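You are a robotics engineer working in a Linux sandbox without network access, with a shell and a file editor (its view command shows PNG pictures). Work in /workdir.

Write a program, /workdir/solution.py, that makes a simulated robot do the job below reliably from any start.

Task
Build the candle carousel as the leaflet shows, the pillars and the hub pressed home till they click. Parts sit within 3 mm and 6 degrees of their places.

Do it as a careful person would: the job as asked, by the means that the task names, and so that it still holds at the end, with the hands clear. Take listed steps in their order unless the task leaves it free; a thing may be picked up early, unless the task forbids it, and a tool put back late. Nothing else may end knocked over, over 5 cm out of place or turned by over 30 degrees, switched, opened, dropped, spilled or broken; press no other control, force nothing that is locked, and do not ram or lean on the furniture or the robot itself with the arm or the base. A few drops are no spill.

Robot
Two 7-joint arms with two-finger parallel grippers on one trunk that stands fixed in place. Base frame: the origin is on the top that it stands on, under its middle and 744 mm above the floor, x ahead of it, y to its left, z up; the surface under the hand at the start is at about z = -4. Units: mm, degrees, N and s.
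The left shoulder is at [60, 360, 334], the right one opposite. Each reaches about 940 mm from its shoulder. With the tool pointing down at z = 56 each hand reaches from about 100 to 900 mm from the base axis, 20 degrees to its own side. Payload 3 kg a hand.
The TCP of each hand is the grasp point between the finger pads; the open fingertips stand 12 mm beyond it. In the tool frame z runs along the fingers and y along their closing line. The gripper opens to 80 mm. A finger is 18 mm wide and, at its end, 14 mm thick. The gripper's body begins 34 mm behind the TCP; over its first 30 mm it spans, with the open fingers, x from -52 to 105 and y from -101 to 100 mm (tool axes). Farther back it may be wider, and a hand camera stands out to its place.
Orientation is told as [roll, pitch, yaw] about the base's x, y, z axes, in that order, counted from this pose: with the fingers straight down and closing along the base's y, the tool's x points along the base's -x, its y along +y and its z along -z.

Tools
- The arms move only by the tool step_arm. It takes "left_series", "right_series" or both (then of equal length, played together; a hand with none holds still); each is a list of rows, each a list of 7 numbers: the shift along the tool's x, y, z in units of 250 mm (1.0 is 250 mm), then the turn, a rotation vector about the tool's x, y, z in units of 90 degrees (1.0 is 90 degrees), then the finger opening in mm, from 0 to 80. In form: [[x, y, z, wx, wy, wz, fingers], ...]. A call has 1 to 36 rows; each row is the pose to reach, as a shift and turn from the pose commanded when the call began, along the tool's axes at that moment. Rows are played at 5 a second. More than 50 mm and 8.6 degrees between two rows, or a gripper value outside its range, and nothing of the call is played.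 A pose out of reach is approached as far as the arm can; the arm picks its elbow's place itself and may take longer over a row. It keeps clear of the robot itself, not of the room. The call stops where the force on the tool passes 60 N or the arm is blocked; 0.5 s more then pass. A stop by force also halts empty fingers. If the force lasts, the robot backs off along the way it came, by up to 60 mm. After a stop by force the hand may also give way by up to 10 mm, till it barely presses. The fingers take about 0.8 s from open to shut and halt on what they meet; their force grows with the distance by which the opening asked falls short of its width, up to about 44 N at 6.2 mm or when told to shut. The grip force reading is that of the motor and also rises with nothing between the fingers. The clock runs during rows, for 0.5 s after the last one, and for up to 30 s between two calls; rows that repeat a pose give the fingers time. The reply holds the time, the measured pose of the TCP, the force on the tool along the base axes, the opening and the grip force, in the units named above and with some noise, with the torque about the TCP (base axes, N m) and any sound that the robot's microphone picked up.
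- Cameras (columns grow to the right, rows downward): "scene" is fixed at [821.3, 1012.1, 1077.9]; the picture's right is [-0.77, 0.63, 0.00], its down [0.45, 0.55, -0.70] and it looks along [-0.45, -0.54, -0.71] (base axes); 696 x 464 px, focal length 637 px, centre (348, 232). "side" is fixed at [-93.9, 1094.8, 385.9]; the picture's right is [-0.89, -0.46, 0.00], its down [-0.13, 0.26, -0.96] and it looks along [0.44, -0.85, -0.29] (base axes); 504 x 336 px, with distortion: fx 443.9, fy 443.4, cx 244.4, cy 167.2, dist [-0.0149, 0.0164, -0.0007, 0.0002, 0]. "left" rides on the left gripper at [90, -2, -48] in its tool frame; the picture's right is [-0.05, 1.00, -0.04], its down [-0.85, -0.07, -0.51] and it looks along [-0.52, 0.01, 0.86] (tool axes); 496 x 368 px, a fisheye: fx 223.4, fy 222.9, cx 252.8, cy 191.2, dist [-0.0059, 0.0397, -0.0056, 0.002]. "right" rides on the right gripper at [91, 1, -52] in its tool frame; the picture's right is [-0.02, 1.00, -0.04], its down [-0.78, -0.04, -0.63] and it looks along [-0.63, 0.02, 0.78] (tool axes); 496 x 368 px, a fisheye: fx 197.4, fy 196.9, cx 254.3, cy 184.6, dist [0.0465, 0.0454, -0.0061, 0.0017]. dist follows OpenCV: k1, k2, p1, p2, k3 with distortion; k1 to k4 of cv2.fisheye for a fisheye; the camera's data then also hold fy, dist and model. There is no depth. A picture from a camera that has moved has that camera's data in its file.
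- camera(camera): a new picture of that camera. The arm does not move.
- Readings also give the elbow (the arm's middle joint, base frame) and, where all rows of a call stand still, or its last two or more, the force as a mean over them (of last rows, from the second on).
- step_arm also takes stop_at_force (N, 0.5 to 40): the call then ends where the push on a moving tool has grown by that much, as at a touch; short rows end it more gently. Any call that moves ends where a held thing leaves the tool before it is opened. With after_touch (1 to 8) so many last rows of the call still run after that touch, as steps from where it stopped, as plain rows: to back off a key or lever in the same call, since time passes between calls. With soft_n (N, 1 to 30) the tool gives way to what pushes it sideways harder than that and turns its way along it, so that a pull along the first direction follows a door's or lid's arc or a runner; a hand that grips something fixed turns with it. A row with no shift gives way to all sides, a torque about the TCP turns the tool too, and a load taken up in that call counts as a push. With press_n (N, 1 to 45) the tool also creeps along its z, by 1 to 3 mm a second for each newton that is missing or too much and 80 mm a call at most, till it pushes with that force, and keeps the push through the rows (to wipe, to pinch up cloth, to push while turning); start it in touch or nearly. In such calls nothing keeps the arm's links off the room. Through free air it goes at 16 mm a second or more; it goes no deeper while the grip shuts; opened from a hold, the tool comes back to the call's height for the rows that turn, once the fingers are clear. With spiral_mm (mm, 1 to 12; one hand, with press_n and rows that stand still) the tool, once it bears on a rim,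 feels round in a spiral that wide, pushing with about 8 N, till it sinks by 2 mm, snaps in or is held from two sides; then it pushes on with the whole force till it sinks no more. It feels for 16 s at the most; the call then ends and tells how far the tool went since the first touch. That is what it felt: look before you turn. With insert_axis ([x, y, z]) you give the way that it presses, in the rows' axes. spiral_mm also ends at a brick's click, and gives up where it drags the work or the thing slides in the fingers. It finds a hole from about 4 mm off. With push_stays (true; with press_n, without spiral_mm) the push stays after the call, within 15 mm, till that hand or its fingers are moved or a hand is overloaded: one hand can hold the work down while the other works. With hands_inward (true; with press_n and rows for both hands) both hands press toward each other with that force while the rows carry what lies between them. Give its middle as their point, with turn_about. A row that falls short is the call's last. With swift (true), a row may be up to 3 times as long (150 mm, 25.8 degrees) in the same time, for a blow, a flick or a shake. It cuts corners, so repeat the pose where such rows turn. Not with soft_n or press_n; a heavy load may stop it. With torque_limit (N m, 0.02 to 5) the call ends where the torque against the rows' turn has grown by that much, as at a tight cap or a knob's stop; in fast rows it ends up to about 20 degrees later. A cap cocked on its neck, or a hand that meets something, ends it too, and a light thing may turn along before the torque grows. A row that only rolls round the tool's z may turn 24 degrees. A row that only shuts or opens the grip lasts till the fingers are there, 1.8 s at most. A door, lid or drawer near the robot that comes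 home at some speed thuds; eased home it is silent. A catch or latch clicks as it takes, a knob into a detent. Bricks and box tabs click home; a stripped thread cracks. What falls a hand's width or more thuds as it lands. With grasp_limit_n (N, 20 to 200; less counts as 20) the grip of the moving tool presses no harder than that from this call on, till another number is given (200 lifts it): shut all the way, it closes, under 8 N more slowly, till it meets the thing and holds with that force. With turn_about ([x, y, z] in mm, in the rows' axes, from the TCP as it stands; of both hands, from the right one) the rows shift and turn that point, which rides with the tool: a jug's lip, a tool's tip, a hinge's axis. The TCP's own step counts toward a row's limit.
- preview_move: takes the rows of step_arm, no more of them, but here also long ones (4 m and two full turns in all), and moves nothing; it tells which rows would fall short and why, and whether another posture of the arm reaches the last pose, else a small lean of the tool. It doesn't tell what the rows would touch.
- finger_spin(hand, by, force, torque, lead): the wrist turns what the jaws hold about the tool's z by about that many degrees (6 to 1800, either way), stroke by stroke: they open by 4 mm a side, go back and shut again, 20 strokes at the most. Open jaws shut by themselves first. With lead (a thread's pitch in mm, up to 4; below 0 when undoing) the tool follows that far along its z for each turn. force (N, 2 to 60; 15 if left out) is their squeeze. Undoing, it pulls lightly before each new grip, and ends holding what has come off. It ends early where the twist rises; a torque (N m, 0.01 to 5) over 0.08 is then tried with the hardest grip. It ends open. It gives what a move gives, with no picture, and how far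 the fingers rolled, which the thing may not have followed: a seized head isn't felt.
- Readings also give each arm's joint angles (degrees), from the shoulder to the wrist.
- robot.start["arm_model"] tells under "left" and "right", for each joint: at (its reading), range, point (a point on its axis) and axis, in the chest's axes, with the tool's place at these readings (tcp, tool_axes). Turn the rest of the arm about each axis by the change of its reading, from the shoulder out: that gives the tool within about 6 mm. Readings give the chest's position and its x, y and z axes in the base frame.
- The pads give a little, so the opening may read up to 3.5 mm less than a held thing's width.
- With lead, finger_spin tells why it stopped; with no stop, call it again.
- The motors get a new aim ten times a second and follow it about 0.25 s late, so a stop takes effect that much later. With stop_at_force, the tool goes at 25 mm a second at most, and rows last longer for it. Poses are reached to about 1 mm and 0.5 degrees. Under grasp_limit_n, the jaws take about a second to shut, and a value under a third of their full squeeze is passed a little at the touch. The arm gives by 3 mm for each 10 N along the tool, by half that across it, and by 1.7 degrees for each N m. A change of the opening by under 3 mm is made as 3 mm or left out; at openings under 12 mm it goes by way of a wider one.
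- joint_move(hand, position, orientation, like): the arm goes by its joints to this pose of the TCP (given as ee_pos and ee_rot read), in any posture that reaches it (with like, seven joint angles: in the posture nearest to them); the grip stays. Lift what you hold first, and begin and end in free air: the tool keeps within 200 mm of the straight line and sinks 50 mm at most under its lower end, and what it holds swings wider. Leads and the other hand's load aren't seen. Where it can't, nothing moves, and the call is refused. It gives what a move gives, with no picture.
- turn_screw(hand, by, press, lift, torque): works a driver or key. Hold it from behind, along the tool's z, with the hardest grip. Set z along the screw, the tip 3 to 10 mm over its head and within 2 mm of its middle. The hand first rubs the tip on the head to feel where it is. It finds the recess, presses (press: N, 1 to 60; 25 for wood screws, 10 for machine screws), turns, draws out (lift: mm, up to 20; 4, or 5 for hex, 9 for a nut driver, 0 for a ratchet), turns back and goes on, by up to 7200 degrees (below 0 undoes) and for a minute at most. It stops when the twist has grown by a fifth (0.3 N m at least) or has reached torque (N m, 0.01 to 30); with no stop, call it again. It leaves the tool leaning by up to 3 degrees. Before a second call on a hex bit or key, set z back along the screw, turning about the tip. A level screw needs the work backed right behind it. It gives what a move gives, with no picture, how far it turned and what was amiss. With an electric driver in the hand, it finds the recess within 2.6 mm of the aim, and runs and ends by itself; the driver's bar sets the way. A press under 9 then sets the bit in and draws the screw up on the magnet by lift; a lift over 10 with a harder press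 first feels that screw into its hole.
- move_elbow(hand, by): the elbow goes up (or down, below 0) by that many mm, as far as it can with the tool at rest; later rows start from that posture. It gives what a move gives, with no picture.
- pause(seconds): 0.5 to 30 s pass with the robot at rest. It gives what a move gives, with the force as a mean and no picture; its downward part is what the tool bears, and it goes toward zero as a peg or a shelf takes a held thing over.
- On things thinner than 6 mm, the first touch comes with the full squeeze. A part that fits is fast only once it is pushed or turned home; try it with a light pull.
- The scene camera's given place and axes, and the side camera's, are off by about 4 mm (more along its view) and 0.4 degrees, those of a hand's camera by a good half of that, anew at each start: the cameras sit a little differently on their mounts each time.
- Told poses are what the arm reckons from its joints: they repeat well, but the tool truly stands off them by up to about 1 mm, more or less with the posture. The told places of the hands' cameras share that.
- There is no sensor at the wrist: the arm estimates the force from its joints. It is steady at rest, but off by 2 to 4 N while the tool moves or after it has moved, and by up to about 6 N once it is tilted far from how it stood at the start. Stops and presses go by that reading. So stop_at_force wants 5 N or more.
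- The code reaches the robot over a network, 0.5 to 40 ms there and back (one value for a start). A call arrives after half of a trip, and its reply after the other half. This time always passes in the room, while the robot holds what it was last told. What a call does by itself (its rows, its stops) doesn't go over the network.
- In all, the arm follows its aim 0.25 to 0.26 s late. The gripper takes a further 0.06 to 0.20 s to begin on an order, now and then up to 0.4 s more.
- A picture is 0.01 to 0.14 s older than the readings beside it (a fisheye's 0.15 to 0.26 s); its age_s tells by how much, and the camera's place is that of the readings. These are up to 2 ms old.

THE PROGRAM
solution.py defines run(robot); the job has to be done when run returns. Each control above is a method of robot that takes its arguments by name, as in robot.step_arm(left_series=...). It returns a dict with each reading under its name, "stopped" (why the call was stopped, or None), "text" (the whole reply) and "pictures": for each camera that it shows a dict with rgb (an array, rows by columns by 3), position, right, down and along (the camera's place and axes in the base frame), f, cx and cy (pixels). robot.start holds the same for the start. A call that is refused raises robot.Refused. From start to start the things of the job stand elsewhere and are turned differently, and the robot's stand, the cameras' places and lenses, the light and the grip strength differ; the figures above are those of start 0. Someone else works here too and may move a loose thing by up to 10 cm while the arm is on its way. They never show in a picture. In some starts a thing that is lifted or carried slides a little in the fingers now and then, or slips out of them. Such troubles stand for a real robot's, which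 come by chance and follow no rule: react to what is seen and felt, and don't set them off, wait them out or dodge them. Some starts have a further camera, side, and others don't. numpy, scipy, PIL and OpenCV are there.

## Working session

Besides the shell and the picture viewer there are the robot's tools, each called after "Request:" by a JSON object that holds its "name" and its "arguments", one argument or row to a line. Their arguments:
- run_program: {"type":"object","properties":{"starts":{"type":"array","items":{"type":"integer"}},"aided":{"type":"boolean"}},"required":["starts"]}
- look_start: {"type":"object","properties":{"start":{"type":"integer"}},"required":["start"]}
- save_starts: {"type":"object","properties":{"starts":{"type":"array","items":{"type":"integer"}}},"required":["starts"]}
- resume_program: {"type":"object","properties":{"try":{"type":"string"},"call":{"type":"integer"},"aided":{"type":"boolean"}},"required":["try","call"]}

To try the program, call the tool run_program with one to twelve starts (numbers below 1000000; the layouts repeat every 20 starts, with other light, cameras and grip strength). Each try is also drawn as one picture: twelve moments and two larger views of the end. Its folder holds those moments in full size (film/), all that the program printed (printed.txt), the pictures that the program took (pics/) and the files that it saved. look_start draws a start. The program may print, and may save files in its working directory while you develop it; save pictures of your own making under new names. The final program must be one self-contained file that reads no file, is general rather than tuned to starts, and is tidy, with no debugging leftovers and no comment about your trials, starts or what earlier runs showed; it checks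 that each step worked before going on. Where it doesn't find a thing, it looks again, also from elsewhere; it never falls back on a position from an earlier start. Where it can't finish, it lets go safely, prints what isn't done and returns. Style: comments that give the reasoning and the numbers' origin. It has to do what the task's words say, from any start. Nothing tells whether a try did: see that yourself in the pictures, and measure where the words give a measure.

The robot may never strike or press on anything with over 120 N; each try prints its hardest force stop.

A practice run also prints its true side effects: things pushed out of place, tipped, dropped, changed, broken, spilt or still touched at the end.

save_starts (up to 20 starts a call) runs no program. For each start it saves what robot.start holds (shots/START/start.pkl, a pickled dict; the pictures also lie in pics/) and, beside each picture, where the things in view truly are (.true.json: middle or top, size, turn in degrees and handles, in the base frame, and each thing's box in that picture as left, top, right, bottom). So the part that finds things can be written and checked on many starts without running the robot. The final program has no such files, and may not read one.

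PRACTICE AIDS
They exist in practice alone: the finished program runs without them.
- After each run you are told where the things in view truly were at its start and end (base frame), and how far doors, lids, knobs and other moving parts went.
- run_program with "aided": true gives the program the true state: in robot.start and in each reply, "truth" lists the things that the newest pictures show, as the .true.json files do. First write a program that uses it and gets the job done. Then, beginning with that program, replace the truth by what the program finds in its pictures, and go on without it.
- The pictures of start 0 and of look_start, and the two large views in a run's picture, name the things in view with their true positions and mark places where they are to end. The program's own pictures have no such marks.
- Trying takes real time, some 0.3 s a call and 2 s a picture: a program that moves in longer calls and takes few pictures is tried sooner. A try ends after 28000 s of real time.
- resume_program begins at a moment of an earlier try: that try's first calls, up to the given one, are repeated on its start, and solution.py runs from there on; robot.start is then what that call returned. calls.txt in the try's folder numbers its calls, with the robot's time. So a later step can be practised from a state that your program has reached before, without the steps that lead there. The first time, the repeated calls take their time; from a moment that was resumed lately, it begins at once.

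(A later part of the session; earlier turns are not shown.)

```bash
cd /workdir && dev/pr.sh 016_start2 '^.679 ' 100 | grep -v 'sight base\|width\|held vane' | cut -c1-170; ls runs/016_start2/film
```

```text
[679 793s] PLACE vane right [394. 56. 263.] yaw 40 tilt 1 cost 14.1 q [ 51. -1. -0. 123. 1. 58. 10.] cpu 10
[684 799s] sight hub agr 0.66 n 739 d [-0.1 -0.4 -0.8] rot [-1. -0.6 1.5] in seat [ 0.1 0.9 -0.5] lean 0.7 yaw 3.6 
[690 804s] sight hub agr 0.59 n 1495 d [0.4 0.1 0.3] rot [ 0.2 -0.7 0.1] in seat [-0.2 0.7 -0.1] lean 0.6 yaw 3.7 
[695 811s] feel False miss [-0.3 1. 0.9] dF [3. 2.1 0.4]
[699 814s] sight vane agr 0.89 n 109 d [ 1.3 -0.2 0.1] rot [-0.6 2. -0.1] in seat [ 1.5 -0.2 -0.6] lean 1.7 yaw -0.1 | true mid-mine [-0.7 -0.6 -0.6] foot 229.0 tilt 1 ya
[699 814s] PICK vane right [ 385. -332. 42.] yaw -90 tilt 2 cost 3.4 q [ 11. -3. -6. 169. 7. 13. 88.] cpu 13
[705 821s] sight vane agr 0.97 n 148 d [-1.1 -1.4 -1.2] rot [-0.1 1. -0. ] | true mid-mine [ 0.8 0.5 -0.1] foot 8.0 tilt 2 yaw -90.0
[707 824s] feel False miss [ 0.4 -0.1 -0.4] dF [-0.2 -1. -0.5]
[709 825s] sight vane agr 0.92 n 303 d [ 0.2 -2. -2.5] rot [-1.2 -0.3 0.2] | true mid-mine [0.6 2.2 1.5] foot 8.0 tilt 2 yaw -90.0
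[716 831s] !! vane: the fingers shut to 14.4 mm
[716 831s] PICK vane right [ 384. -335. 38.] yaw 90 tilt 16 cost 4.6 q [ 1. -1. 4. 165. -44. 24. -44.] cpu 14
[719 837s] sight vane agr 0.98 n 175 d [0.7 2.9 2.4] rot [ 1.1 -1.7 -0.3] | true mid-mine [ 0.6 -0.4 -0.1] foot 8.0 tilt 2 yaw -90.0
[721 840s] feel False miss [ 0.7 -0.2 -0. ] dF [ 0.8 0.9 -1.1]
[723 840s] sight vane agr 0.99 n 430 d [ 0.7 -0.3 0.3] rot [-0.8 -0.9 -0.2] | true mid-mine [ 0.3 -0.4 -0.9] foot 8.0 tilt 2 yaw -90.0
[729 846s] PLACE vane right [326. 44. 262.] yaw -18 tilt 17 cost 10.8 q [ 52. -6. -0. 129. 17. 64. 61.] cpu 14
[734 853s] sight hub agr 0.88 n 227 d [ 0.7 -0.6 0.5] rot [-0.1 -0.1 0.4] in seat [-1.1 1. 0.4] lean 0.7 yaw 4.1 
[740 858s] sight hub agr 0.88 n 481 d [-0.1 0.4 0.2] rot [ 0.3 -0. 0.3] in seat [-0.8 0.6 0.6] lean 0.5 yaw 4.3 
[742 861s] feel False miss [0. 0.6 0.2] dF [2.1 1.3 0.3]
[746 864s] sight vane agr 0.94 n 161 d [-0. -1. -0.5] rot [-0.3 -0.9 -0.8] in seat [-0. 0.3 -1.9] lean 0.8 yaw -0.7 | true mid-mine [ 0.5 0.3 -0.2] foot 229.0 tilt 2 yaw 
[746 864s] PICK vane left [ 337. -332. 42.] yaw 90 tilt 8 cost 10.5 q [ 57. 48. 13. 87. -11. 39. -197.] cpu 15
[754 881s] sight vane agr 0.98 n 160 d [ 0.9 -0.4 -0.9] rot [ 0.1 0.5 -0.3] | true mid-mine [-1.3 -0.3 -0.5] foot 8.0 tilt 2 yaw -90.0
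[756 884s] feel False miss [0.1 0.5 0.2] dF [ 1. 1.9 -2.1]
[758 885s] sight vane agr 0.99 n 381 d [-0.6 0.1 0.3] rot [0.1 0.8 0. ] | true mid-mine [-0.9 -0.3 -0.8] foot 8.0 tilt 2 yaw -90.0
[761 889s] PLACE vane left [355. 70. 262.] yaw -78 tilt 9 cost 13.1 q [ 47. -17. 0. 140. -6. 65. -28.] cpu 16
[767 897s] sight hub agr 0.82 n 413 d [-1.3 -1.2 -0.1] rot [ 0.1 -0.5 -0.1] in seat [-0.1 2.2 0.5] lean 0.9 yaw 4.2 
[773 903s] sight hub agr 0.84 n 830 d [-0.1 0.3 0.3] rot [-0. 0.3 -0.1] in seat [0.1 2. 0.8] lean 0.7 yaw 4.2 
[778 910s] feel False miss [0.5 0.1 0.5] dF [1.4 0.1 1.4]
[782 913s] sight vane agr 0.91 n 158 d [-1.1 1.4 -0.5] rot [-0.8 -0.6 0.1] in seat [ 1.6 0.3 -1.5] lean 1.0 yaw 0.1 | true mid-mine [-0.4 -0.6 -0.7] foot 229.0 tilt 1 yaw
[782 913s] PICK vane left [ 289. -333. 43.] yaw 91 tilt 22 cost 18.0 q [ 52. 45. 20. 99. -12. 18. -194.] cpu 20
[788 924s] sight vane agr 0.96 n 127 d [ 2.9 -0.9 -1.7] rot [-0.4 -2. -0.7] | true mid-mine [-1.2 -0.4 -0.8] foot 8.0 tilt 2 yaw -90.0
[790 927s] feel False miss [-0.1 -0.3 -0.3] dF [ 2. 2. -1.]
[792 928s] sight vane agr 0.99 n 332 d [-0.3 0.1 -0.1] rot [ 0.1 0.3 -0. ] | true mid-mine [-0.9 -0.5 -0.6] foot 8.0 tilt 2 yaw -90.0
[798 934s] PLACE vane left [401. 20. 264.] yaw 162 tilt 25 cost 11.3 q [ 47. -17. -1. 149. -25. 29. -132.] cpu 20
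[803 941s] sight hub agr 0.81 n 369 d [-2.1 3.3 -0. ] rot [ 0.5 0.8 -120.4] in seat [ 3.2 -0.3 0.8] lean 0.6 yaw -116.2 
[808 946s] sight hub agr 0.81 n 764 d [-0. 1.8 0.7] rot [ 0.5 -0.4 -120.7] in seat [ 3.5 -0.3 0.6] lean 0.6 yaw -116.2 
[813 954s] feel False miss [ 1.3 -3.3 18.4] dF [-0.3 -0.2 -0.1]
[814 955s] !! vane: it stopped 17.1 mm above its place
[814 955s] PLACE vane left [333. 8. 263.] yaw 45 tilt 23 cost 10.8 q [ 44. -15. -0. 140. 27. 59. 74.] cpu 24
[820 967s] sight hub agr 0.88 n 399 d [ 1.5 -0.4 1.4] rot [ -1.3 -1.9 138.1] in seat [ 2. -0.6 2. ] lean 1.7 yaw 21.9 
[826 974s] sight hub agr 0.70 n 745 d [-1.7 -0.2 -0.4] rot [-1.2 1.5 0.2] in seat [3.4 0.3 1.6] lean 1.0 yaw 22.1 
[831 980s] feel False miss [-10. -17.5 19.9] dF [ 0. 0. -0.1]
[832 981s] !! vane: it stopped 18.5 mm above its place
[832 981s] PLACE vane left [403. 36. 264.] yaw -179 tilt 27 cost 22.5 q [ 47. -18. -1. 148. -33. 35. -107.] cpu 28
[840 987s] !! vane: the left arm has no free way
[840 987s] PLACE vane left [403. 36. 264.] yaw -179 tilt 27 cost 32.5 q [ 47. -18. -1. 148. -33. 35. -107.] cpu 28
[848 993s] !! vane: the left arm has no free way
Traceback (most recent call last):
<run_path>.Failed: the left arm has no free way
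00_474s.png
01_500s.png
02_556s.png
03_585s.png
04_617s.png
05_684s.png
06_720s.png
07_799s.png
08_841s.png
09_886s.png
10_983s.png
11_993s.png
```

View /workdir/runs/016_start2/film.png

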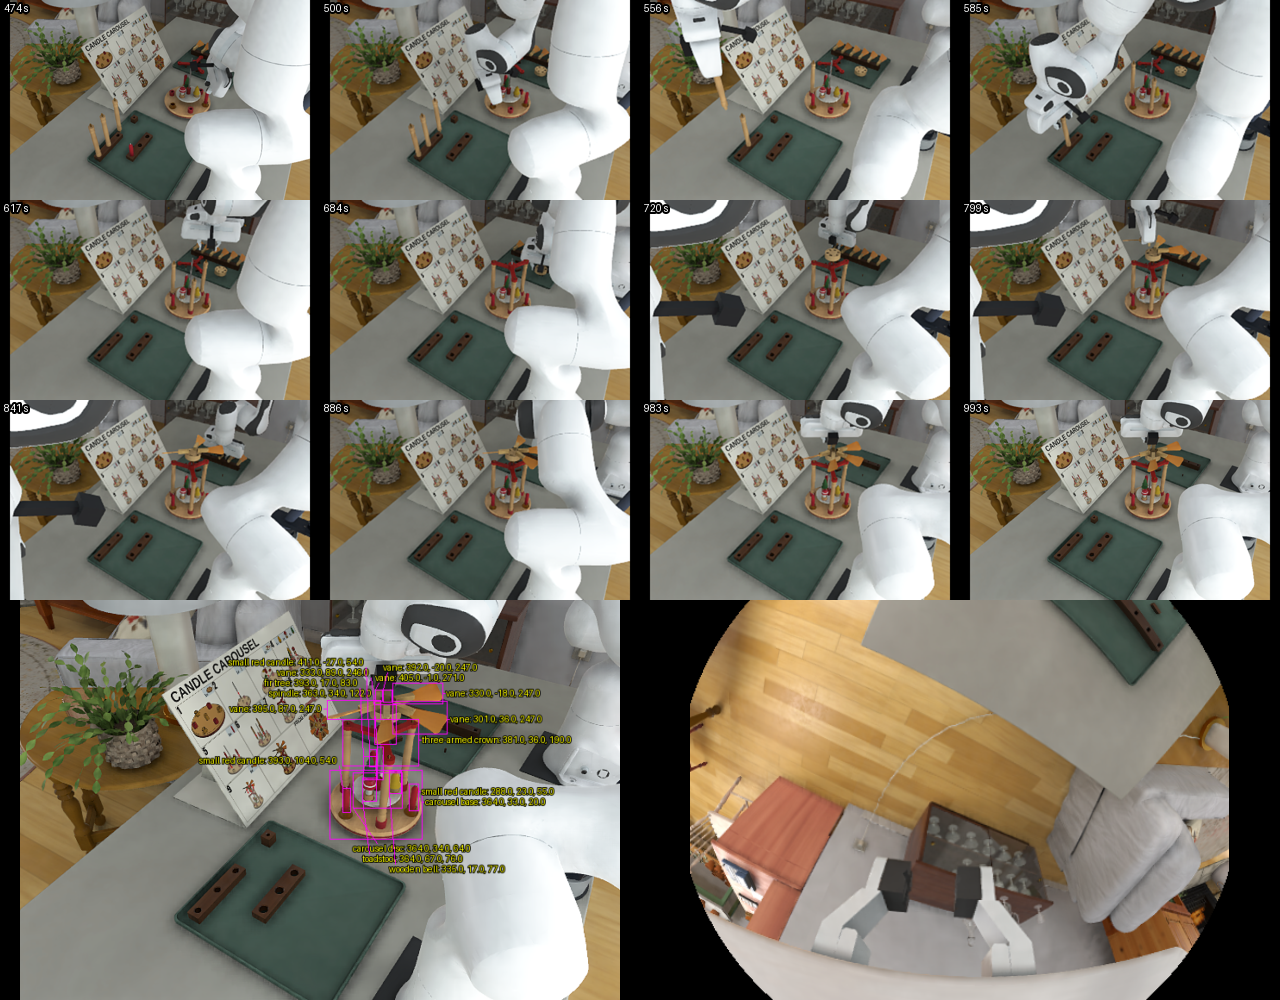

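```bash
cd /workdir && rm -f v/a.png && python3 dev/pics.py 016_start2:580,598,616,684,709,734,767,803,808
```

```text
(no output)
```

View /workdir/v/a.png

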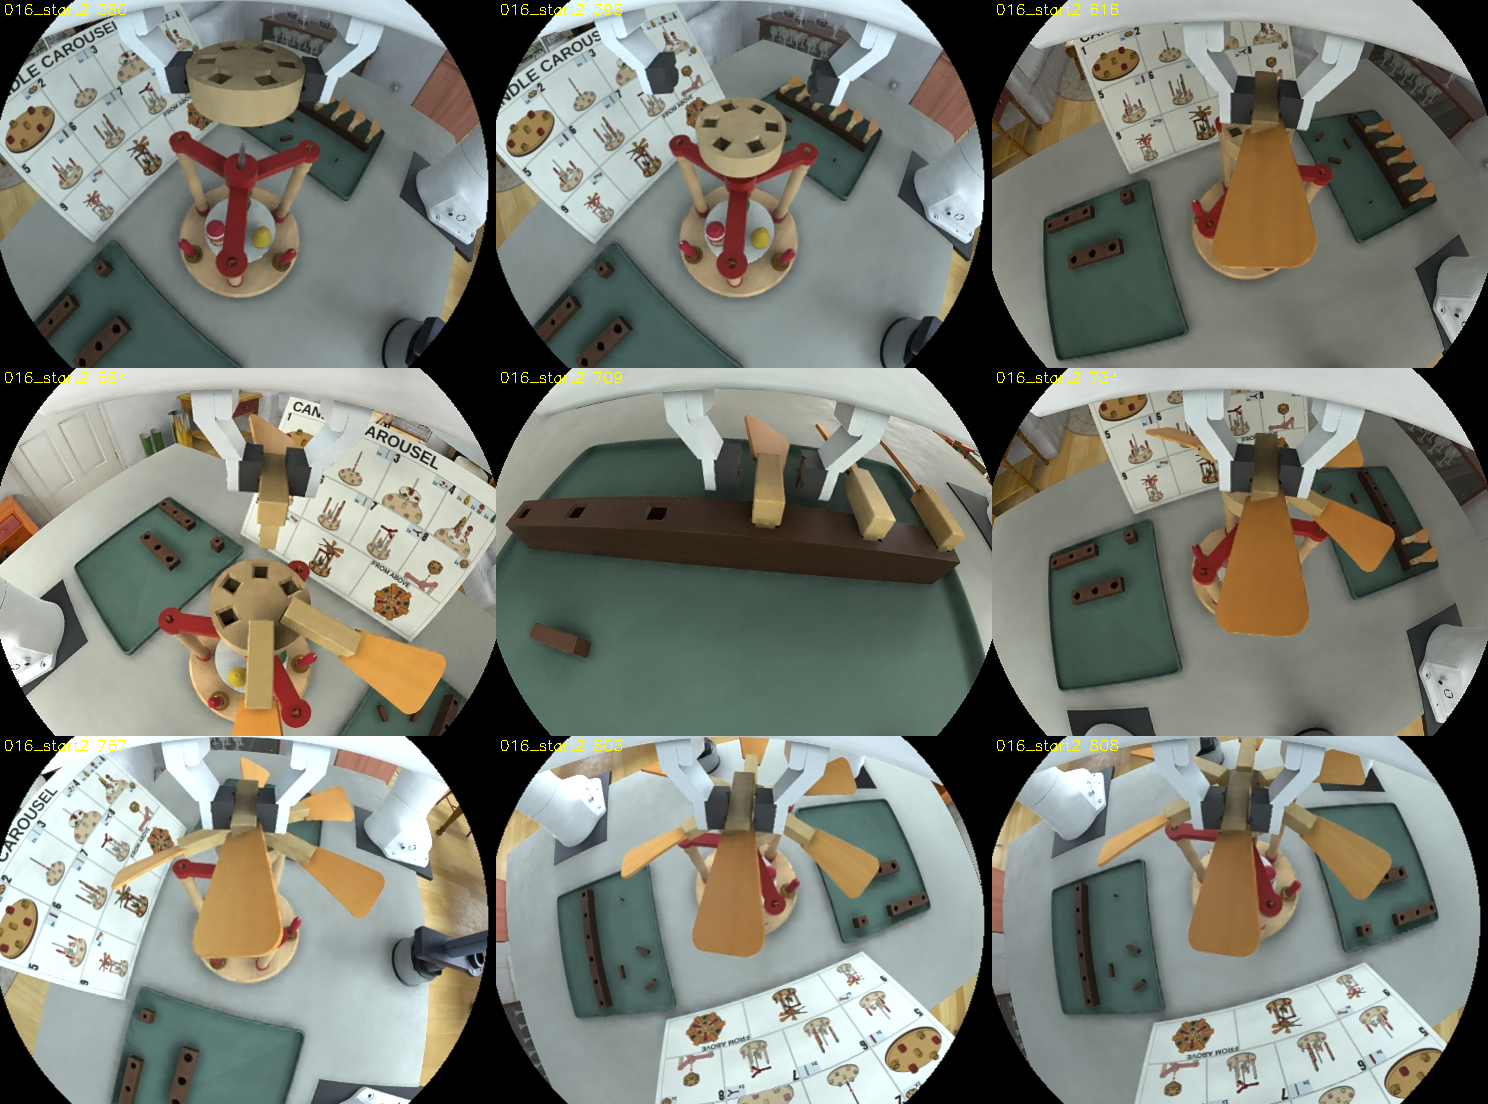

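```bash
cd /workdir && cat > dev/calls.py <<'E'
"calls.py run hand from to : readings by call number"
import pickle,sys,re
r,h,a,b=sys.argv[1:5]
L=pickle.load(open(f'/workdir/runs/{r}/log.pkl','rb'))
m=re.search(r'^RESUME=\((\d+)',open(f'/workdir/runs/{r}/solution.py').read(),re.M); n0=int(m[1]) if m else 0
for i,(n,k,o) in enumerate(L):
    if int(a)<=i+n0<=int(b):
        if isinstance(o,str): print(i+n0,n,o[:200]); continue
        if h+'_ee_pos' not in o: continue
        ex=[l[:160] for l in o['text'].split('\n') if not l.startswith(('clock','left_','right_','chest','left joints','right joints'))]
        row=(k or {}).get(h+'_series')
        print(i+n0,n[:5],*o[h+'_ee_pos'],'F',*o[h+'_wrist_force'],'w',o[h+'_gripper_width'],'q',*[round(x) for x in o[h+'_joint angles']],[round(x*250,1) for x in row[-1][:3]] if row else '',*ex)
E
python3 dev/calls.py 016_start2 left 800 848
```

```text
800 joint 401.2 20.2 346.3 F 0.4 -4.9 -0.3 w 12.2 q 48 -21 -1 146 -21 35 -136 
801 step_ 400.2 19.4 305.5 F 1.0 -2.6 -1.0 w 12.2 q 46 -17 0 149 -25 29 -132 [-17.2, 0.5, 36.6]
802 pause 400.3 19.4 305.5 F 1.0 -2.7 -1.5 w 12.2 q 46 -17 0 149 -24 29 -132 
804 step_ 400.5 24.7 283.5 F 0.9 -0.8 -0.5 w 12.2 q 45 -16 0 150 -24 26 -129 [-10.6, -4.7, 19.0]
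805 step_ 400.1 24.1 284.0 F 0.8 -0.6 -0.7 w 12.2 q 45 -16 0 150 -24 26 -129 [-0.2, 0.4, -0.4]
806 step_ 400.1 24.2 284.0 F 0.8 -0.7 -0.8 w 12.2 q 45 -16 0 150 -24 26 -129 [-0.1, -0.2, 0.1]
807 pause 400.1 24.2 284.0 F 0.8 -0.6 -0.8 w 12.2 q 45 -16 0 150 -24 26 -129 
809 step_ 336.9 8.2 282.0 F 1.0 -0.1 -1.8 w 12.2 q 137 -99 -72 138 -70 89 -209 [-56.3, 33.4, -21.6] left hand out of reach, approached as far as the arm can: row 16 (row 16: joint 2, 7 at its end (1 is at the shoulder); short by 4.0 mm and 9.0 degrees)
810 step_ 336.4 5.2 282.9 F 0.4 0.4 -2.2 w 12.2 q 137 -97 -72 138 -69 88 -209 [2.9, -1.0, 1.2]
811 step_ 335.6 5.2 282.1 F 1.0 0.0 -1.8 w 12.2 q 137 -97 -72 138 -69 88 -209 [0.0, 0.3, 1.0]
812 step_ 335.6 5.2 282.1 F 1.0 0.0 -2.0 w 12.2 q 137 -97 -72 138 -69 88 -209 [-0.1, -0.4, 0.1]
813 step_ 334.4 4.3 280.3 F 0.7 -0.2 -2.1 w 12.2 q 137 -99 -72 138 -70 89 -208 [-8.3, 3.0, 18.5] left hand out of reach, approached as far as the arm can: row 2 (row 2: joint 2, 7 at its end (1 is at the shoulder); short by 3.0 mm and 2.0 degrees)
814 step_ 334.1 4.2 290.6 F -1.8 -2.1 -1.7 w 12.2 q 138 -97 -71 138 -68 89 -208 [3.9, 0.2, -9.2]
815 step_ 333.7 3.8 330.6 F -1.0 -2.2 -3.5 w 12.2 q 139 -93 -67 135 -63 89 -208 [15.5, 0.8, -36.9]
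816 joint 310.5 95.4 500.2 F -0.4 -1.4 -0.2 w 12.2 q 91 -55 -33 136 -18 77 -66 
817 joint 333.7 8.1 344.8 F -3.0 -1.3 2.7 w 12.2 q 43 -17 0 136 26 65 77 
818 step_ 332.2 7.2 305.6 F 0.0 -1.9 0.7 w 12.2 q 44 -14 1 140 27 60 74 [-15.0, -0.6, 36.8]
819 pause 332.3 7.2 305.7 F -0.2 -2.1 0.4 w 12.2 q 44 -14 1 140 27 60 74 
821 step_ 374.1 23.5 293.6 F -1.1 -2.0 -1.1 w 12.2 q -29 -70 69 150 85 68 119 [-70.9, -29.8, -9.6] left hand out of reach, approached as far as the arm can: row 11 (row 11: joint 7 at its end (1 is at the shoulder); short by 2.0 mm and 3.0 degrees)
822 step_ 392.7 16.9 285.3 F -0.3 -0.9 0.6 w 12.2 q -33 -66 72 147 86 65 117 [11.1, -11.7, 14.9]
823 step_ 393.4 16.6 285.6 F -0.6 -0.8 0.1 w 12.2 q -33 -66 72 147 86 65 117 [0.3, -0.4, 0.2]
824 step_ 393.3 16.6 285.6 F -0.5 -0.9 0.3 w 12.2 q -33 -66 72 147 86 65 117 [-0.4, -0.0, 0.1]
825 pause 393.3 16.6 285.6 F -0.6 -0.9 0.3 w 12.2 q -33 -66 72 147 86 65 117 
827 step_ 394.4 17.3 285.6 F -0.4 -0.9 0.0 w 12.2 q -33 -67 72 147 86 65 119 [-10.8, -18.7, -1.8] left hand out of reach, approached as far as the arm can: row 1 (row 1: joint 7 at its end (1 is at the shoulder); short by 3.0 mm and 6.0 degrees)
828 step_ 392.8 17.4 282.4 F -0.2 -1.4 1.1 w 12.2 q -33 -67 73 147 86 64 119 [-2.4, 0.5, 2.2]
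829 step_ 393.4 18.7 282.4 F 0.0 -1.3 0.7 w 12.2 q -33 -66 73 147 86 64 119 [-0.1, -0.7, -0.2]
830 step_ 392.6 18.1 282.3 F 0.3 -1.2 0.6 w 12.2 q -32 -66 73 147 86 64 119 [0.5, 0.5, 0.1]
831 step_ 392.6 18.2 282.3 F 0.3 -1.2 0.5 w 12.2 q -32 -66 73 147 86 64 119 [-16.2, -18.3, 14.4] left hand out of reach, approached as far as the arm can: row 1 (row 1: joint 7 at its end (1 is at the shoulder); short by 2.0 mm and 5.0 degrees)
832 step_ 392.8 18.1 284.7 F 0.3 -1.8 -1.7 w 12.2 q -32 -66 72 147 86 64 119 [4.5, -0.1, -8.9] left hand out of reach, approached as far as the arm can: row 1 (row 1: the arm would meet the robot's body; short by 7.0 mm and 0.0 degrees)
833 step_ 392.9 18.2 284.7 F 0.2 -1.7 -1.6 w 12.2 q -32 -66 72 147 86 64 119 [17.8, -0.4, -35.8] left hand out of reach, approached as far as the arm can: row 1 (row 1: the arm would meet the robot's body; short by 20.0 mm and 0.0 degrees)
834 step_ 392.9 18.2 284.7 F 0.4 -1.8 -1.7 w 12.2 q -32 -66 72 147 86 64 119 [17.8, -0.4, -35.8] left hand out of reach, approached as far as the arm can: row 1 (row 1: the arm would meet the robot's body; short by 20.0 mm and 0.0 degrees)
835 step_ 392.8 18.2 284.7 F 0.3 -1.8 -1.7 w 12.2 q -32 -66 72 147 86 64 119 [17.8, -0.4, -35.8] left hand out of reach, approached as far as the arm can: row 1 (row 1: the arm would meet the robot's body; short by 20.0 mm and 0.0 degrees)
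836 step_ 392.8 18.2 284.7 F 0.4 -1.8 -1.6 w 12.2 q -32 -66 72 147 86 64 119 [17.8, -0.4, -35.8] left hand out of reach, approached as far as the arm can: row 1 (row 1: the arm would meet the robot's body; short by 13.0 mm and 0.0 degrees)
837 step_ 392.9 18.2 284.7 F 0.3 -1.8 -1.7 w 12.2 q -32 -66 72 147 86 64 119 [17.8, -0.4, -35.8] left hand out of reach, approached as far as the arm can: row 1 (row 1: the arm would meet the robot's body; short by 13.0 mm and 0.0 degrees)
838 step_ 392.9 18.2 284.7 F 0.4 -1.8 -1.6 w 12.2 q -32 -66 72 147 86 64 119 [17.8, -0.4, -35.8] left hand out of reach, approached as far as the arm can: row 1 (row 1: the arm would meet the robot's body; short by 20.0 mm and 0.0 degrees)
839 step_ 392.8 18.2 284.7 F 0.4 -1.8 -1.7 w 12.2 q -32 -66 72 147 86 64 119 [17.8, -0.4, -35.8] left hand out of reach, approached as far as the arm can: row 1 (row 1: the arm would meet the robot's body; short by 20.0 mm and 0.0 degrees)
840 step_ 392.8 18.2 284.7 F 0.3 -1.9 -1.6 w 12.2 q -32 -66 72 147 86 64 119 [17.8, -0.4, -35.8] left hand out of reach, approached as far as the arm can: row 1 (row 1: the arm would meet the robot's body; short by 13.0 mm and 0.0 degrees)
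841 step_ 392.9 18.2 284.7 F 0.3 -1.8 -1.7 w 12.2 q -32 -66 72 147 86 64 119 [17.8, -0.4, -35.8] left hand out of reach, approached as far as the arm can: row 1 (row 1: the arm would meet the robot's body; short by 13.0 mm and 0.0 degrees)
842 step_ 392.8 18.2 284.7 F 0.3 -1.8 -1.6 w 12.2 q -32 -66 72 147 86 64 119 [17.8, -0.4, -35.8] left hand out of reach, approached as far as the arm can: row 1 (row 1: the arm would meet the robot's body; short by 20.0 mm and 0.0 degrees)
843 step_ 392.8 18.2 284.7 F 0.3 -1.8 -1.6 w 12.2 q -32 -66 72 147 86 64 119 [17.8, -0.4, -35.8] left hand out of reach, approached as far as the arm can: row 1 (row 1: the arm would meet the robot's body; short by 13.0 mm and 0.0 degrees)
844 step_ 392.8 18.2 284.7 F 0.3 -1.9 -1.7 w 12.2 q -32 -66 72 147 86 64 119 [17.8, -0.4, -35.8] left hand out of reach, approached as far as the arm can: row 1 (row 1: the arm would meet the robot's body; short by 13.0 mm and 0.0 degrees)
845 step_ 392.9 18.2 284.7 F 0.3 -1.8 -1.7 w 12.2 q -32 -66 72 147 86 64 119 [17.8, -0.4, -35.8] left hand out of reach, approached as far as the arm can: row 1 (row 1: the arm would meet the robot's body; short by 13.0 mm and 0.0 degrees)
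846 step_ 392.9 18.2 284.7 F 0.3 -1.8 -1.6 w 12.2 q -32 -66 72 147 86 64 119 [17.8, -0.4, -35.8] left hand out of reach, approached as far as the arm can: row 1 (row 1: the arm would meet the robot's body; short by 20.0 mm and 0.0 degrees)
847 step_ 392.9 18.2 284.7 F 0.2 -1.8 -1.5 w 12.2 q -32 -66 72 147 86 64 119 [17.8, -0.4, -35.8] left hand out of reach, approached as far as the arm can: row 1 (row 1: the arm would meet the robot's body; short by 20.0 mm and 0.0 degrees)
848 step_ 392.8 18.2 284.7 F 0.3 -1.8 -1.6 w 12.2 q -32 -66 72 147 86 64 119 [17.8, -0.4, -35.8] left hand out of reach, approached as far as the arm can: row 1 (row 1: the arm would meet the robot's body; short by 20.0 mm and 0.0 degrees)
```

```bash
cd /workdir && cat > src/k_build.py <<'E'


# ---------------------------------------------------------------------------
# Building
# ---------------------------------------------------------------------------
# The leaflet's steps, in its order. A place is (part, what it goes on, radius, angle, height, depth of the fit).
STEPS = [
    [("spindle", "base", 0, 0, 22, 24)],
    [("disc", "base", 0, 0, 51.3, 185.7)],
    [(kind, "disc", PEG_RING, angle, 6.3, 10.2) for kind, (_, angle) in SPOTS.items()],
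    [("candle", "base", CANDLE_RING, angle, 22.8, 15.2) for angle in (30, 150, 270)],
    [("pillar", "base", PILLAR_RING, angle, 24, 16) for angle in (90, 210, 330)],
    [("crown", "base", 0, 0, 189.8, 46.6)],
    [("hub", "crown", 0, 0, 32.5, 14.5)],
    [("vane", "hub", VANE_RING, angle, 21, 18.2) for angle in range(0, 360, 60)],
]
CLICKING = ("pillar", "hub")
CLICKS = {"click", "snap"}  # what the microphone may call it
THREADED = ("disc", "crown", "hub")  # they go over the spindle
ASIDE = {"disc": 110, "crown": 50, "hub": 50, "vane": 75}  # they hide their seats till they are moved this far


class Builder:
    def __init__(self, robot):
        self.world = World()
        self.arms = left, right = [Arm(robot, name, self.world) for name in ("left", "right")]
        left.other, right.other = right, left
        self.lookout = Lookout(self.world, self.arms)
        self.seats = {}
        self.failures = []  # tool poses at which something went wrong

    def open_seats(self, step):
        """The seats of a step that are still empty."""
        scale = self.world.scale
        for place in step:
            if place not in self.seats:
                kind, owner, radius, angle, height, depth = place
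                period = 120 if kind == "disc" else PERIODS.get(kind, 1)
                self.seats[place] = Seat(kind, self.world.the(owner), upright(polar(radius, angle, height) * scale, angle),
                                         depth * scale, period)
        taken = [thing.seat for thing in self.world.things]
        return [self.seats[place] for place in step if self.seats[place] not in taken]

    def build(self):
        setbacks = 0
        while True:
            seats = next(filter(None, map(self.open_seats, STEPS)), None)
            if not seats:
                return
            try:
                self.advance(seats)
                setbacks = 0 if not any(arm.held for arm in self.arms) else setbacks
            except Failed as failure:
                print(f"{seats[0].kind}: {failure}")
                setbacks += 1
                if setbacks > 4:
                    raise
                self.recover()

    def recover(self):
        for arm in self.arms:
            if arm.held and arm.width < 2:
                raise Failed("lost")

    def next_move(self, seats):
        world, moves = self.world, []
        held = [arm.held for arm in self.arms if arm.held]
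        for kind in sorted({thing.kind for thing in held or seats}):
            things = held or [thing for thing in world.all(kind) if thing.seat not in self.seats.values()]
            goals, grip = [seat for seat in seats if seat.kind == kind], GRIPS[kind]
            if kind == "disc" and (things[0].seat or (held and lean_of(held[0].local) < 120)):
                grip = SIDE_GRIP
            elif kind == "disc":
                # From the side the hand can't get low enough on the tray: the disc is first stood on a socket.
                goals = [Seat(kind, world.the("base"), pose(polar(PILLAR_RING, angle, 39.5) * world.scale), 0, 60)
                         for angle in (90, 210, 330)]
            moves.append(plan_move(world, self.arms, things, goals, grip, self.failures))
        move = min(moves, key=lambda move: move.cost)
        if not move.place:
            raise Failed("no hand can take it to its place")
        return move

    def advance(self, seats):
        """Picks up the next part, or puts the held one in its place."""
        move = self.next_move(seats)
        stand, action = (move.pick, self.pick) if move.pick else (move.place, self.place)
        try:
            action(stand, move.grip)
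        except Failed as failure:
            if not isinstance(failure, (Changed, Slipped)):
                self.failures.append(stand.tool)
            raise

    def sight(self, thing, views):
        """Corrects the pose of a thing that no hand holds, after that of what it is mounted on."""
        if thing.seat:
            self.sight(thing.parent, views)
        if thing.seat or thing.kind == "base":
            seen = self.world.sight_mounted(thing, views)
        else:
            seen = self.world.sight_loose(thing.kind, views, thing.pose, [thing])
        if seen.agreement > 0.45:
            thing.pose = seen.pose
        elif seen.count > 100 or not (thing.seat or thing.kind == "base"):  # a held part may hide all of it
            raise Failed(f"the {thing.kind} does not show where it should be")
        return seen

    def sight_held(self, arm, view):
        """Corrects the part's pose in the fingers."""
        thing = arm.held
        seen = Sighting([(thing.shape, np.eye(4))], [view], thing.local, (1, 0.7, 1, 0.7, 1.5, 4),
                        self.world.solids(), np.eye(4), in_hand=True)
        if seen.agreement < 0.45:
            raise Failed(f"the {thing.kind} does not show in the fingers as it was taken")
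        thing.local = seen.pose
        view.load = [(thing.shape, view.tool @ thing.local)]
        return seen

    def pick(self, stand, grip):
        arm, thing = stand.arm, stand.subject
        arm.other.park()
        arm.grip(grip.opening)
        arm.travel(stand.posture)
        views = [self.lookout.watch(arm)]
        self.sight(thing, views)
        goal, above = thing.pose @ stand.grasp, arm.pose
        stand.confirm(goal)
        arm.move(shifted(goal, 0.7 * (above - stand.tool)[:3, 3]))
        if arm.feel(goal):
            arm.move(above)
            raise Failed("the fingers touched something on their way down")
        views.append(arm.look())
        self.sight(thing, views)
        arm.settle(thing.pose @ stand.grasp)
        arm.grip(0)
        # Under the full squeeze the pads give by up to 3.5 mm.
        if not -5 < arm.width - grip.width * self.world.scale < 2:
            width = arm.width
            arm.grip(grip.opening)
            arm.move(above)
            raise Failed(f"the fingers shut to {width:.1f} mm")
        thing.attach(arm)
        arm.move(shifted(arm.pose, thing.pose[:3, 2] * (30 if thing.kind in RACKED else 8)), 50)

    def place(self, stand, grip):
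        arm, seat, thing = stand.arm, stand.subject, stand.arm.held
        spun = stand.grasp @ thing.local  # the part's turn in its seat
        threaded = thing.kind in THREADED and seat.depth > 0
        spindle = self.world.the("spindle")

        def over(height, share=0):
            """The part's pose over its seat; by share it follows the lean of the spindle's tip."""
            tip = apply(spindle.pose, UP * spindle.shape.skin[:, 2].max())
            return shifted(seat.pose @ pose(UP * height) @ spun, share * (tip - seat.pose[:3, 3]) * (1, 1, 0))

        arm.travel(stand.posture)
        views = [self.lookout.watch(arm)]
        self.sight_held(arm, views[0])
        if thing.kind in ASIDE and seat.depth:
            views += arm.look_past(ASIDE[thing.kind])
        self.sight(seat.owner, views)
        if threaded:
            self.sight(spindle, views)
        stand.confirm(over(0) @ inverse(thing.local))
        arm.settle(over(seat.depth + 8, threaded), thing.local)
        views.append(arm.look())
        self.sight_held(arm, views[-1])
        if not threaded:
            self.sight(seat.owner, views)
        arm.settle(over(seat.depth + 2.5, threaded), thing.local)
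        above, arm.heard = arm.pose, set()
        if threaded and thing.kind != "hub":
            # Once the tip is through, the part stands the spindle upright.
            for height, share, speed in ((seat.depth - 22, 1, 12), (seat.depth - 24, 0, 12), (15, 0, 25)):
                if arm.feel(over(height, share) @ inverse(thing.local), speed):
                    arm.move(shifted(above, 10 * UP), 50)
                    raise Failed("it caught on the spindle")
            arm.settle(over(14), thing.local)
        arm.feel(over(-1.5) @ inverse(thing.local), 12)
        short = (inverse(seat.pose) @ thing.pose)[2, 3]
        if thing.kind in CLICKING and short < seat.depth - 5:
            self.press(arm)
        elif short > 2.5:
            arm.move(shifted(above, 10 * UP), 50)
            raise Failed(f"it stopped {short:.1f} mm above its place")
        thing.attach(seat.owner, seat)
        thing.pose = over(0) @ pose(axes=turn((0, 2 * (thing.kind == "vane"), 0)))  # a vane droops in its hole
        arm.grip(arm.width + (9 if thing.kind in ("vane", *SPOTS) else 16))
        if grip is SIDE_GRIP:
            arm.move(arm.pose @ pose((0, 0, -30)))
        arm.move(shifted(arm.pose, UP * 45))
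        self.check(thing, [arm.look()])

    def check(self, thing, views):
        self.sight(thing.parent, views)
        seen = self.world.sight_mounted(thing, views)
        if thing.kind in ("spindle", "disc", *SPOTS) and thing.seat.depth:
            self.sight(self.world.the("spindle"), views)
        if seen.agreement < 0.45:
            raise Failed("it does not show in its place")
        return seen

    def press(self, arm):
        """Presses the held part down till it clicks. The arm gives way, so that a mm adds only 2 to 3 N."""
        start, rest, aim = arm.pose, arm.force, arm.pose
        for _ in range(12):
            if arm.heard & CLICKS or norm(arm.force - rest) > 48:  # no fit needs more than 42 N
                break
            # Each step also undoes the arm's giving way sideways, which would tilt the part.
            goal = pose((*start[:2, 3], arm.pose[2, 3] - 3), start[:3, :3])
            aim = aim @ inverse(arm.pose) @ goal
            arm.line(goal)
        arm.line(arm.pose @ inverse(aim) @ arm.pose)  # the aim comes back to where the tool is
        if not arm.heard & CLICKS:
            raise Failed("it did not click")


def run(robot):
    builder = Builder(robot)
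    builder.lookout.survey()
    builder.build()
    for arm in builder.arms:
        arm.park()
E
cat > /tmp/e.py <<'E'
import sys; sys.path.insert(0,'/workdir/dev')
from ed import *
sub('h_','''class Slipped(Failed):
    """The part has left the fingers."""


class Arm:
    heard = frozenset()

''','''class Arm:
''')
sub('b_','''def vec(''','''class Changed(Failed):
    """Things are no longer as they were planned with."""


class Slipped(Failed):
    """The part has left the fingers."""


def vec(''')
sub('h_','''        self.opening = 80.0
''','''        self.opening, self.heard = 80.0, set()
''')
span('h_','''        stopped = self.line(path, speed)["stopped"]''','    def feel','''        self.expect_free(self.line(path, speed))

    def expect_free(self, reply):
        if reply["stopped"] or "out of reach" in reply["text"]:
            self.call("pause", seconds=1)  # emptied fingers need this long to show it
            raise Failed(f"the {self.name} arm stopped: {reply['stopped'] or 'out of reach'}")

''')
span('h_','''            reply = self.call("joint_move"''','        if down:','''            self.expect_free(self.call("joint_move", hand=self.name, position=T[:3, 3].tolist(),
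                                       orientation=angles.tolist(), like=joints.tolist()))
''')
sub('h_','''    def look_around(''','''    def look_past(self, distance):
        """Views from both sides of where the hand stands, past what it holds."""
        here, views = self.pose, []
        ahead = bearing(here[:3, 1]) - 90
        for side in (-1, 1):
            choices = (shifted(here, polar(distance, ahead + side * angle, up)) for up in (0, 15) for angle in (60, 90, 30))
            aside = next(filter(self.can_step, choices), None)
            if aside is not None:
                self.move(aside)
                views.append(self.look())
                self.move(here)
        return views

    def look_around(''')
sub('i_','''    @property
    def strain''','''    def confirm(self, tool):
        """The clearances hold only near the pose for which they were worked out."""
        change = inverse(self.tool) @ tool
        if norm(change[:3, 3]) > 12 or norm(turn_of(change[:3, :3])) > 10:
            raise Changed("a close look calls for another plan")

    @property
    def strain''')
span('j_','    def follow_moves','    def find_again','''    def follow_moves(self, arm, view):
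        """Finds again whatever the view shows to have left its place; tells whether the arm went to look."""
        gone = [thing for thing in self.world.things if thing.parent is None and self.world.is_gone(thing, view)]
        for thing in gone:
            self.find_again(arm, thing)
        return bool(gone)

    def watch(self, arm):
        """A view in which all things are where they were."""
        view = arm.look()
        if self.follow_moves(arm, view):
            raise Changed("something was moved")
        return view

''')
# round things: no turn about their own axis
sub('g_','''(6, 6, 2, lean, lean, 10)''','''(6, 6, 2, lean, lean, 10 * (kind in PERIODS))''')
span('g_','''        doubt = (1.5, 1.5, 1, 2, 2, 6)''',None,'''        # The play in its seat is small, so each fit starts from the seat's middle.
        guess = pose(thing.seat.pose[:3, 3], thing.pose[:3, :3])
        doubt = (1.5, 1.5, 1, 2, 2, 6 * (thing.kind in PERIODS))
        seen = Sighting(members, views, guess, doubt, others, reach=5)
        if thing.kind in ("disc", "hub") and seen.agreement < 0.8:  # they spin freely, so every turn is tried
            def score(yaw):
                T = guess @ upright((0, 0, 0), yaw)
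                found = [Outline(view, shape, T, others + view.load, 5, offset).scores(T[None], 4)
                         for shape, offset in members]
                return sum(score[0] for score, _ in found) / (3 + sum(count for _, count in found)) - abs(yaw) / 2000
            view = max(views, key=lambda view: sum(len(line.points) for line in seen.lines if line.view is view))
            spun = Sighting(members, views, guess @ upright((0, 0, 0), max(range(-180, 180, 6), key=score)),
                            doubt, others, reach=5)
            if spun.agreement > seen.agreement + 0.05:
                return spun
        return seen
''')
H='/workdir/dev/hooks.py'
span(H,"def keep(tag)","@wrapm(Arm,'feel')",'''def keep(tag,S):
    if os.environ.get('REPLAY'): SIGHTS.append((REC.n,tag,S))
@wrapm(Builder,'sight')
def _(old,s,thing,views,*a,**k):
    T=thing.pose; S=None
    try: S=old(s,thing,views,*a,**k); return S
    finally:
        S=S or Sighting.last; keep(thing.kind,S)
        D('  sight',thing.kind,f'agr {S.agreement:.2f} n {S.count} d',(S.pose-T)[:3,3].round(1),'rot',turn_of(S.pose[:3,:3]@T[:3,:3].T).round(1),('in seat '+P(inverse(thing.seat.pose)@S.pose)) if thing.seat else '',TR(thing))
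@wrapm(Builder,'check')
def _(old,s,thing,views,*a,**k):
    S=None
    try: S=old(s,thing,views,*a,**k); return S
    finally:
        S=S or Sighting.last; keep(thing.kind,S)
        D('  check',thing.kind,f'agr {S.agreement:.2f} n {S.count}','in seat '+P(inverse(thing.seat.pose)@S.pose),TR(thing))
@wrapm(Builder,'sight_held')
def _(old,s,arm,views,*a,**k):
    th=arm.held; T=th.local; S=None
    try: S=old(s,arm,views,*a,**k); return S
    finally:
        S=S or Sighting.last; keep('held '+th.kind,S); M=S.pose@inverse(T)
        D('  held',th.kind,f'agr {S.agreement:.2f} n {S.count} tcp',M[:3,3].round(1),'rot',turn_of(M[:3,:3]).round(1),'foot',(S.pose-T)[:3,3].round(1),'w',arm.width,TR(th))
''')
sub('i_','"vane": Grip((21, 0, 31), 12, 28, STEEP)','"vane": Grip((18.5, 0, 34), 12, 28, STEEP)')
E
python3 /tmp/e.py; python3 dev/build.py resume=015_start2:417
```

```text
1841 lines
```

Request:
{"name": "resume_program", "arguments": {
  "try": "015_start2",
  "call": 417,
  "aided": true
}}

```text
start 2: the program ran to its end; ended at 521 s after 0 calls; force stops 0; side effects: cc pillar2 is still touched; picture: runs/017_start2/film.png
truly, at the start (base frame, mm): carousel base middle [368.0, 30.0, 20.0], turned -81.0 degrees; spindle middle [478.0, 236.0, 106.0], turned -87.0 degrees; carousel disc middle [292.0, 244.0, 19.0], turned -8.0 degrees; fir tree middle [250.0, 397.0, 33.0], turned -27.0 degrees; toadstool middle [241.0, 318.0, 26.0], turned 119.0 degrees; wooden bell middle [299.0, 367.0, 27.0], turned 170.0 degrees; three-armed crown middle [471.0, -229.0, 25.0], turned -90.0 degrees; vane middle [290.0, -355.0, 27.0], turned -90.0 degrees; vane middle [338.0, -355.0, 27.0], turned -90.0 degrees; vane middle [386.0, -354.0, 27.0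], turned -90.0 degrees; vane middle [433.0, -354.0, 27.0], turned -90.0 degrees; vane middle [481.0, -354.0, 27.0], turned -90.0 degrees; vane middle [529.0, -353.0, 27.0], turned -90.0 degrees; small red candle middle [384.0, 371.0, 38.0], turned -171.0 degrees; small red candle middle [361.0, 337.0, 38.0], turned 164.0 degrees; small red candle middle [388.0, 279.0, 38.0], turned 102.0 degrees
truly, at the end (base frame, mm): carousel base middle [368.0, 30.0, 20.0], turned -81.0 degrees; spindle middle [367.0, 28.0, 122.0], turned -115.0 degrees; carousel disc middle [367.0, 29.0, 64.0], turned 41.0 degrees; fir tree middle [389.0, 4.0, 83.0], turned -57.0 degrees; toadstool middle [378.0, 60.0, 77.0], turned -142.0 degrees; wooden bell middle [335.0, 22.0, 77.0], turned -36.0 degrees; three-armed crown middle [471.0, -229.0, 25.0], turned -90.0 degrees; vane middle [290.0, -355.0, 27.0], turned -90.0 degrees; vane middle [338.0, -355.0, 27.0], turned -90.0 degrees; vane middle [386.0, -354.0, 27.0], turned -90.0 degrees; vane middle [433.0, -354.0, 27.0], turned -90.0 degrees; vane middle [481.0, -354.0, 27.0], turned -90.0 degrees; vane middle [529.0, -353.0, 27.0], turned -90.0 degrees; small red candle middle [395.0, 101.0, 54.0], turned -95.0 degrees; small red candle middle [292.0, 18.0, 55.0], turned 105.0 degrees; small red candle middle [416.0, -29.0, 54.0], turned 103.0 degrees
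```

```bash
cd /workdir && dev/pr.sh 017_start2 . 400 | grep 'PICK\|PLACE\|!!\|press\|check\|RETU\|Fail\|Error\|sight hub' | cut -c1-150
```

```text
[417 0s] !! disc: no hand can take it to its place
[417 0s] !! disc: no hand can take it to its place
[417 0s] !! disc: no hand can take it to its place
[417 0s] !! disc: no hand can take it to its place
[417 0s] !! disc: no hand can take it to its place
<run_path>.Failed: no hand can take it to its place
```

```bash
cd /workdir && cat > /tmp/e.py <<'E'
import sys; sys.path.insert(0,'/workdir/dev')
from ed import *
span('k_','        for place in step:','    def build','''        for kind, owner, radius, angle, height, depth in step:
            period = 120 if kind == "disc" else PERIODS.get(kind, 1)
            local = upright(polar(radius, angle, height) * scale, angle)
            self.seats.setdefault((kind, angle), Seat(kind, self.world.the(owner), local, depth * scale, period))
        seats = [self.seats[kind, angle] for kind, _, _, angle, _, _ in step]
        return [seat for seat in seats if all(thing.seat is not seat for thing in self.world.things)]

''')
sub('/workdir/dev/hooks.py',"; Lookout.survey=lambda s:None","; Lookout.survey=lambda s:None\n    s.seats={(k if len(k)==2 else (k[0],k[3])):v for k,v in s.seats.items()}\n    for a in s.arms: a.heard=set()")
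E
python3 /tmp/e.py; python3 dev/build.py resume=015_start2:417
```

```text
1841 lines
```

Request:
{"name": "resume_program", "arguments": {
  "try": "015_start2",
  "call": 417,
  "aided": true
}}

```text
start 2: the program ran to its end; ended at 1026 s after 460 calls; force stops 0; side effects: none; picture: runs/018_start2/film.png
truly, at the start (base frame, mm): carousel base middle [368.0, 30.0, 20.0], turned -81.0 degrees; spindle middle [478.0, 236.0, 106.0], turned -87.0 degrees; carousel disc middle [292.0, 244.0, 19.0], turned -8.0 degrees; fir tree middle [250.0, 397.0, 33.0], turned -27.0 degrees; toadstool middle [241.0, 318.0, 26.0], turned 119.0 degrees; wooden bell middle [299.0, 367.0, 27.0], turned 170.0 degrees; three-armed crown middle [471.0, -229.0, 25.0], turned -90.0 degrees; vane middle [290.0, -355.0, 27.0], turned -90.0 degrees; vane middle [338.0, -355.0, 27.0], turned -90.0 degrees; vane middle [386.0, -354.0, 27.0], turned -90.0 degrees; vane middle [433.0, -354.0, 27.0], turned -90.0 degrees; vane middle [481.0, -354.0, 27.0], turned -90.0 degrees; vane middle [529.0, -353.0, 27.0], turned -90.0 degrees; small red candle middle [384.0, 371.0, 38.0], turned -171.0 degrees; small red candle middle [361.0, 337.0, 38.0], turned 164.0 degrees; small red candle middle [388.0, 279.0, 38.0], turned 102.0 degrees
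truly, at the end (base frame, mm): carousel base middle [368.0, 30.0, 20.0], turned -81.0 degrees; spindle middle [368.0, 29.0, 122.0], turned -115.0 degrees; carousel disc middle [368.0, 30.0, 64.0], turned 40.0 degrees; fir tree middle [389.0, 4.0, 83.0], turned -58.0 degrees; toadstool middle [379.0, 61.0, 77.0], turned -142.0 degrees; wooden bell middle [335.0, 23.0, 77.0], turned -36.0 degrees; three-armed crown middle [385.0, 32.0, 190.0], turned 9.0 degrees; vane middle [415.0, 68.0, 247.0], turned 40.0 degrees; vane middle [320.0, -11.0, 246.0], turned -140.0 degrees; vane middle [310.0, 50.0, 247.0], turned 160.0 degrees; vane middle [425.0, 7.0, 247.0], turned -20.0 degrees; vane middle [357.0, 89.0, 247.0], turned 100.0 degrees; vane middle [378.0, -32.0, 246.0], turned -80.0 degrees; small red candle middle [395.0, 102.0, 54.0], turned -95.0 degrees; small red candle middle [292.0, 18.0, 55.0], turned 105.0 degrees; small red candle middle [417.0, -29.0, 54.0], turned 103.0 degrees
```

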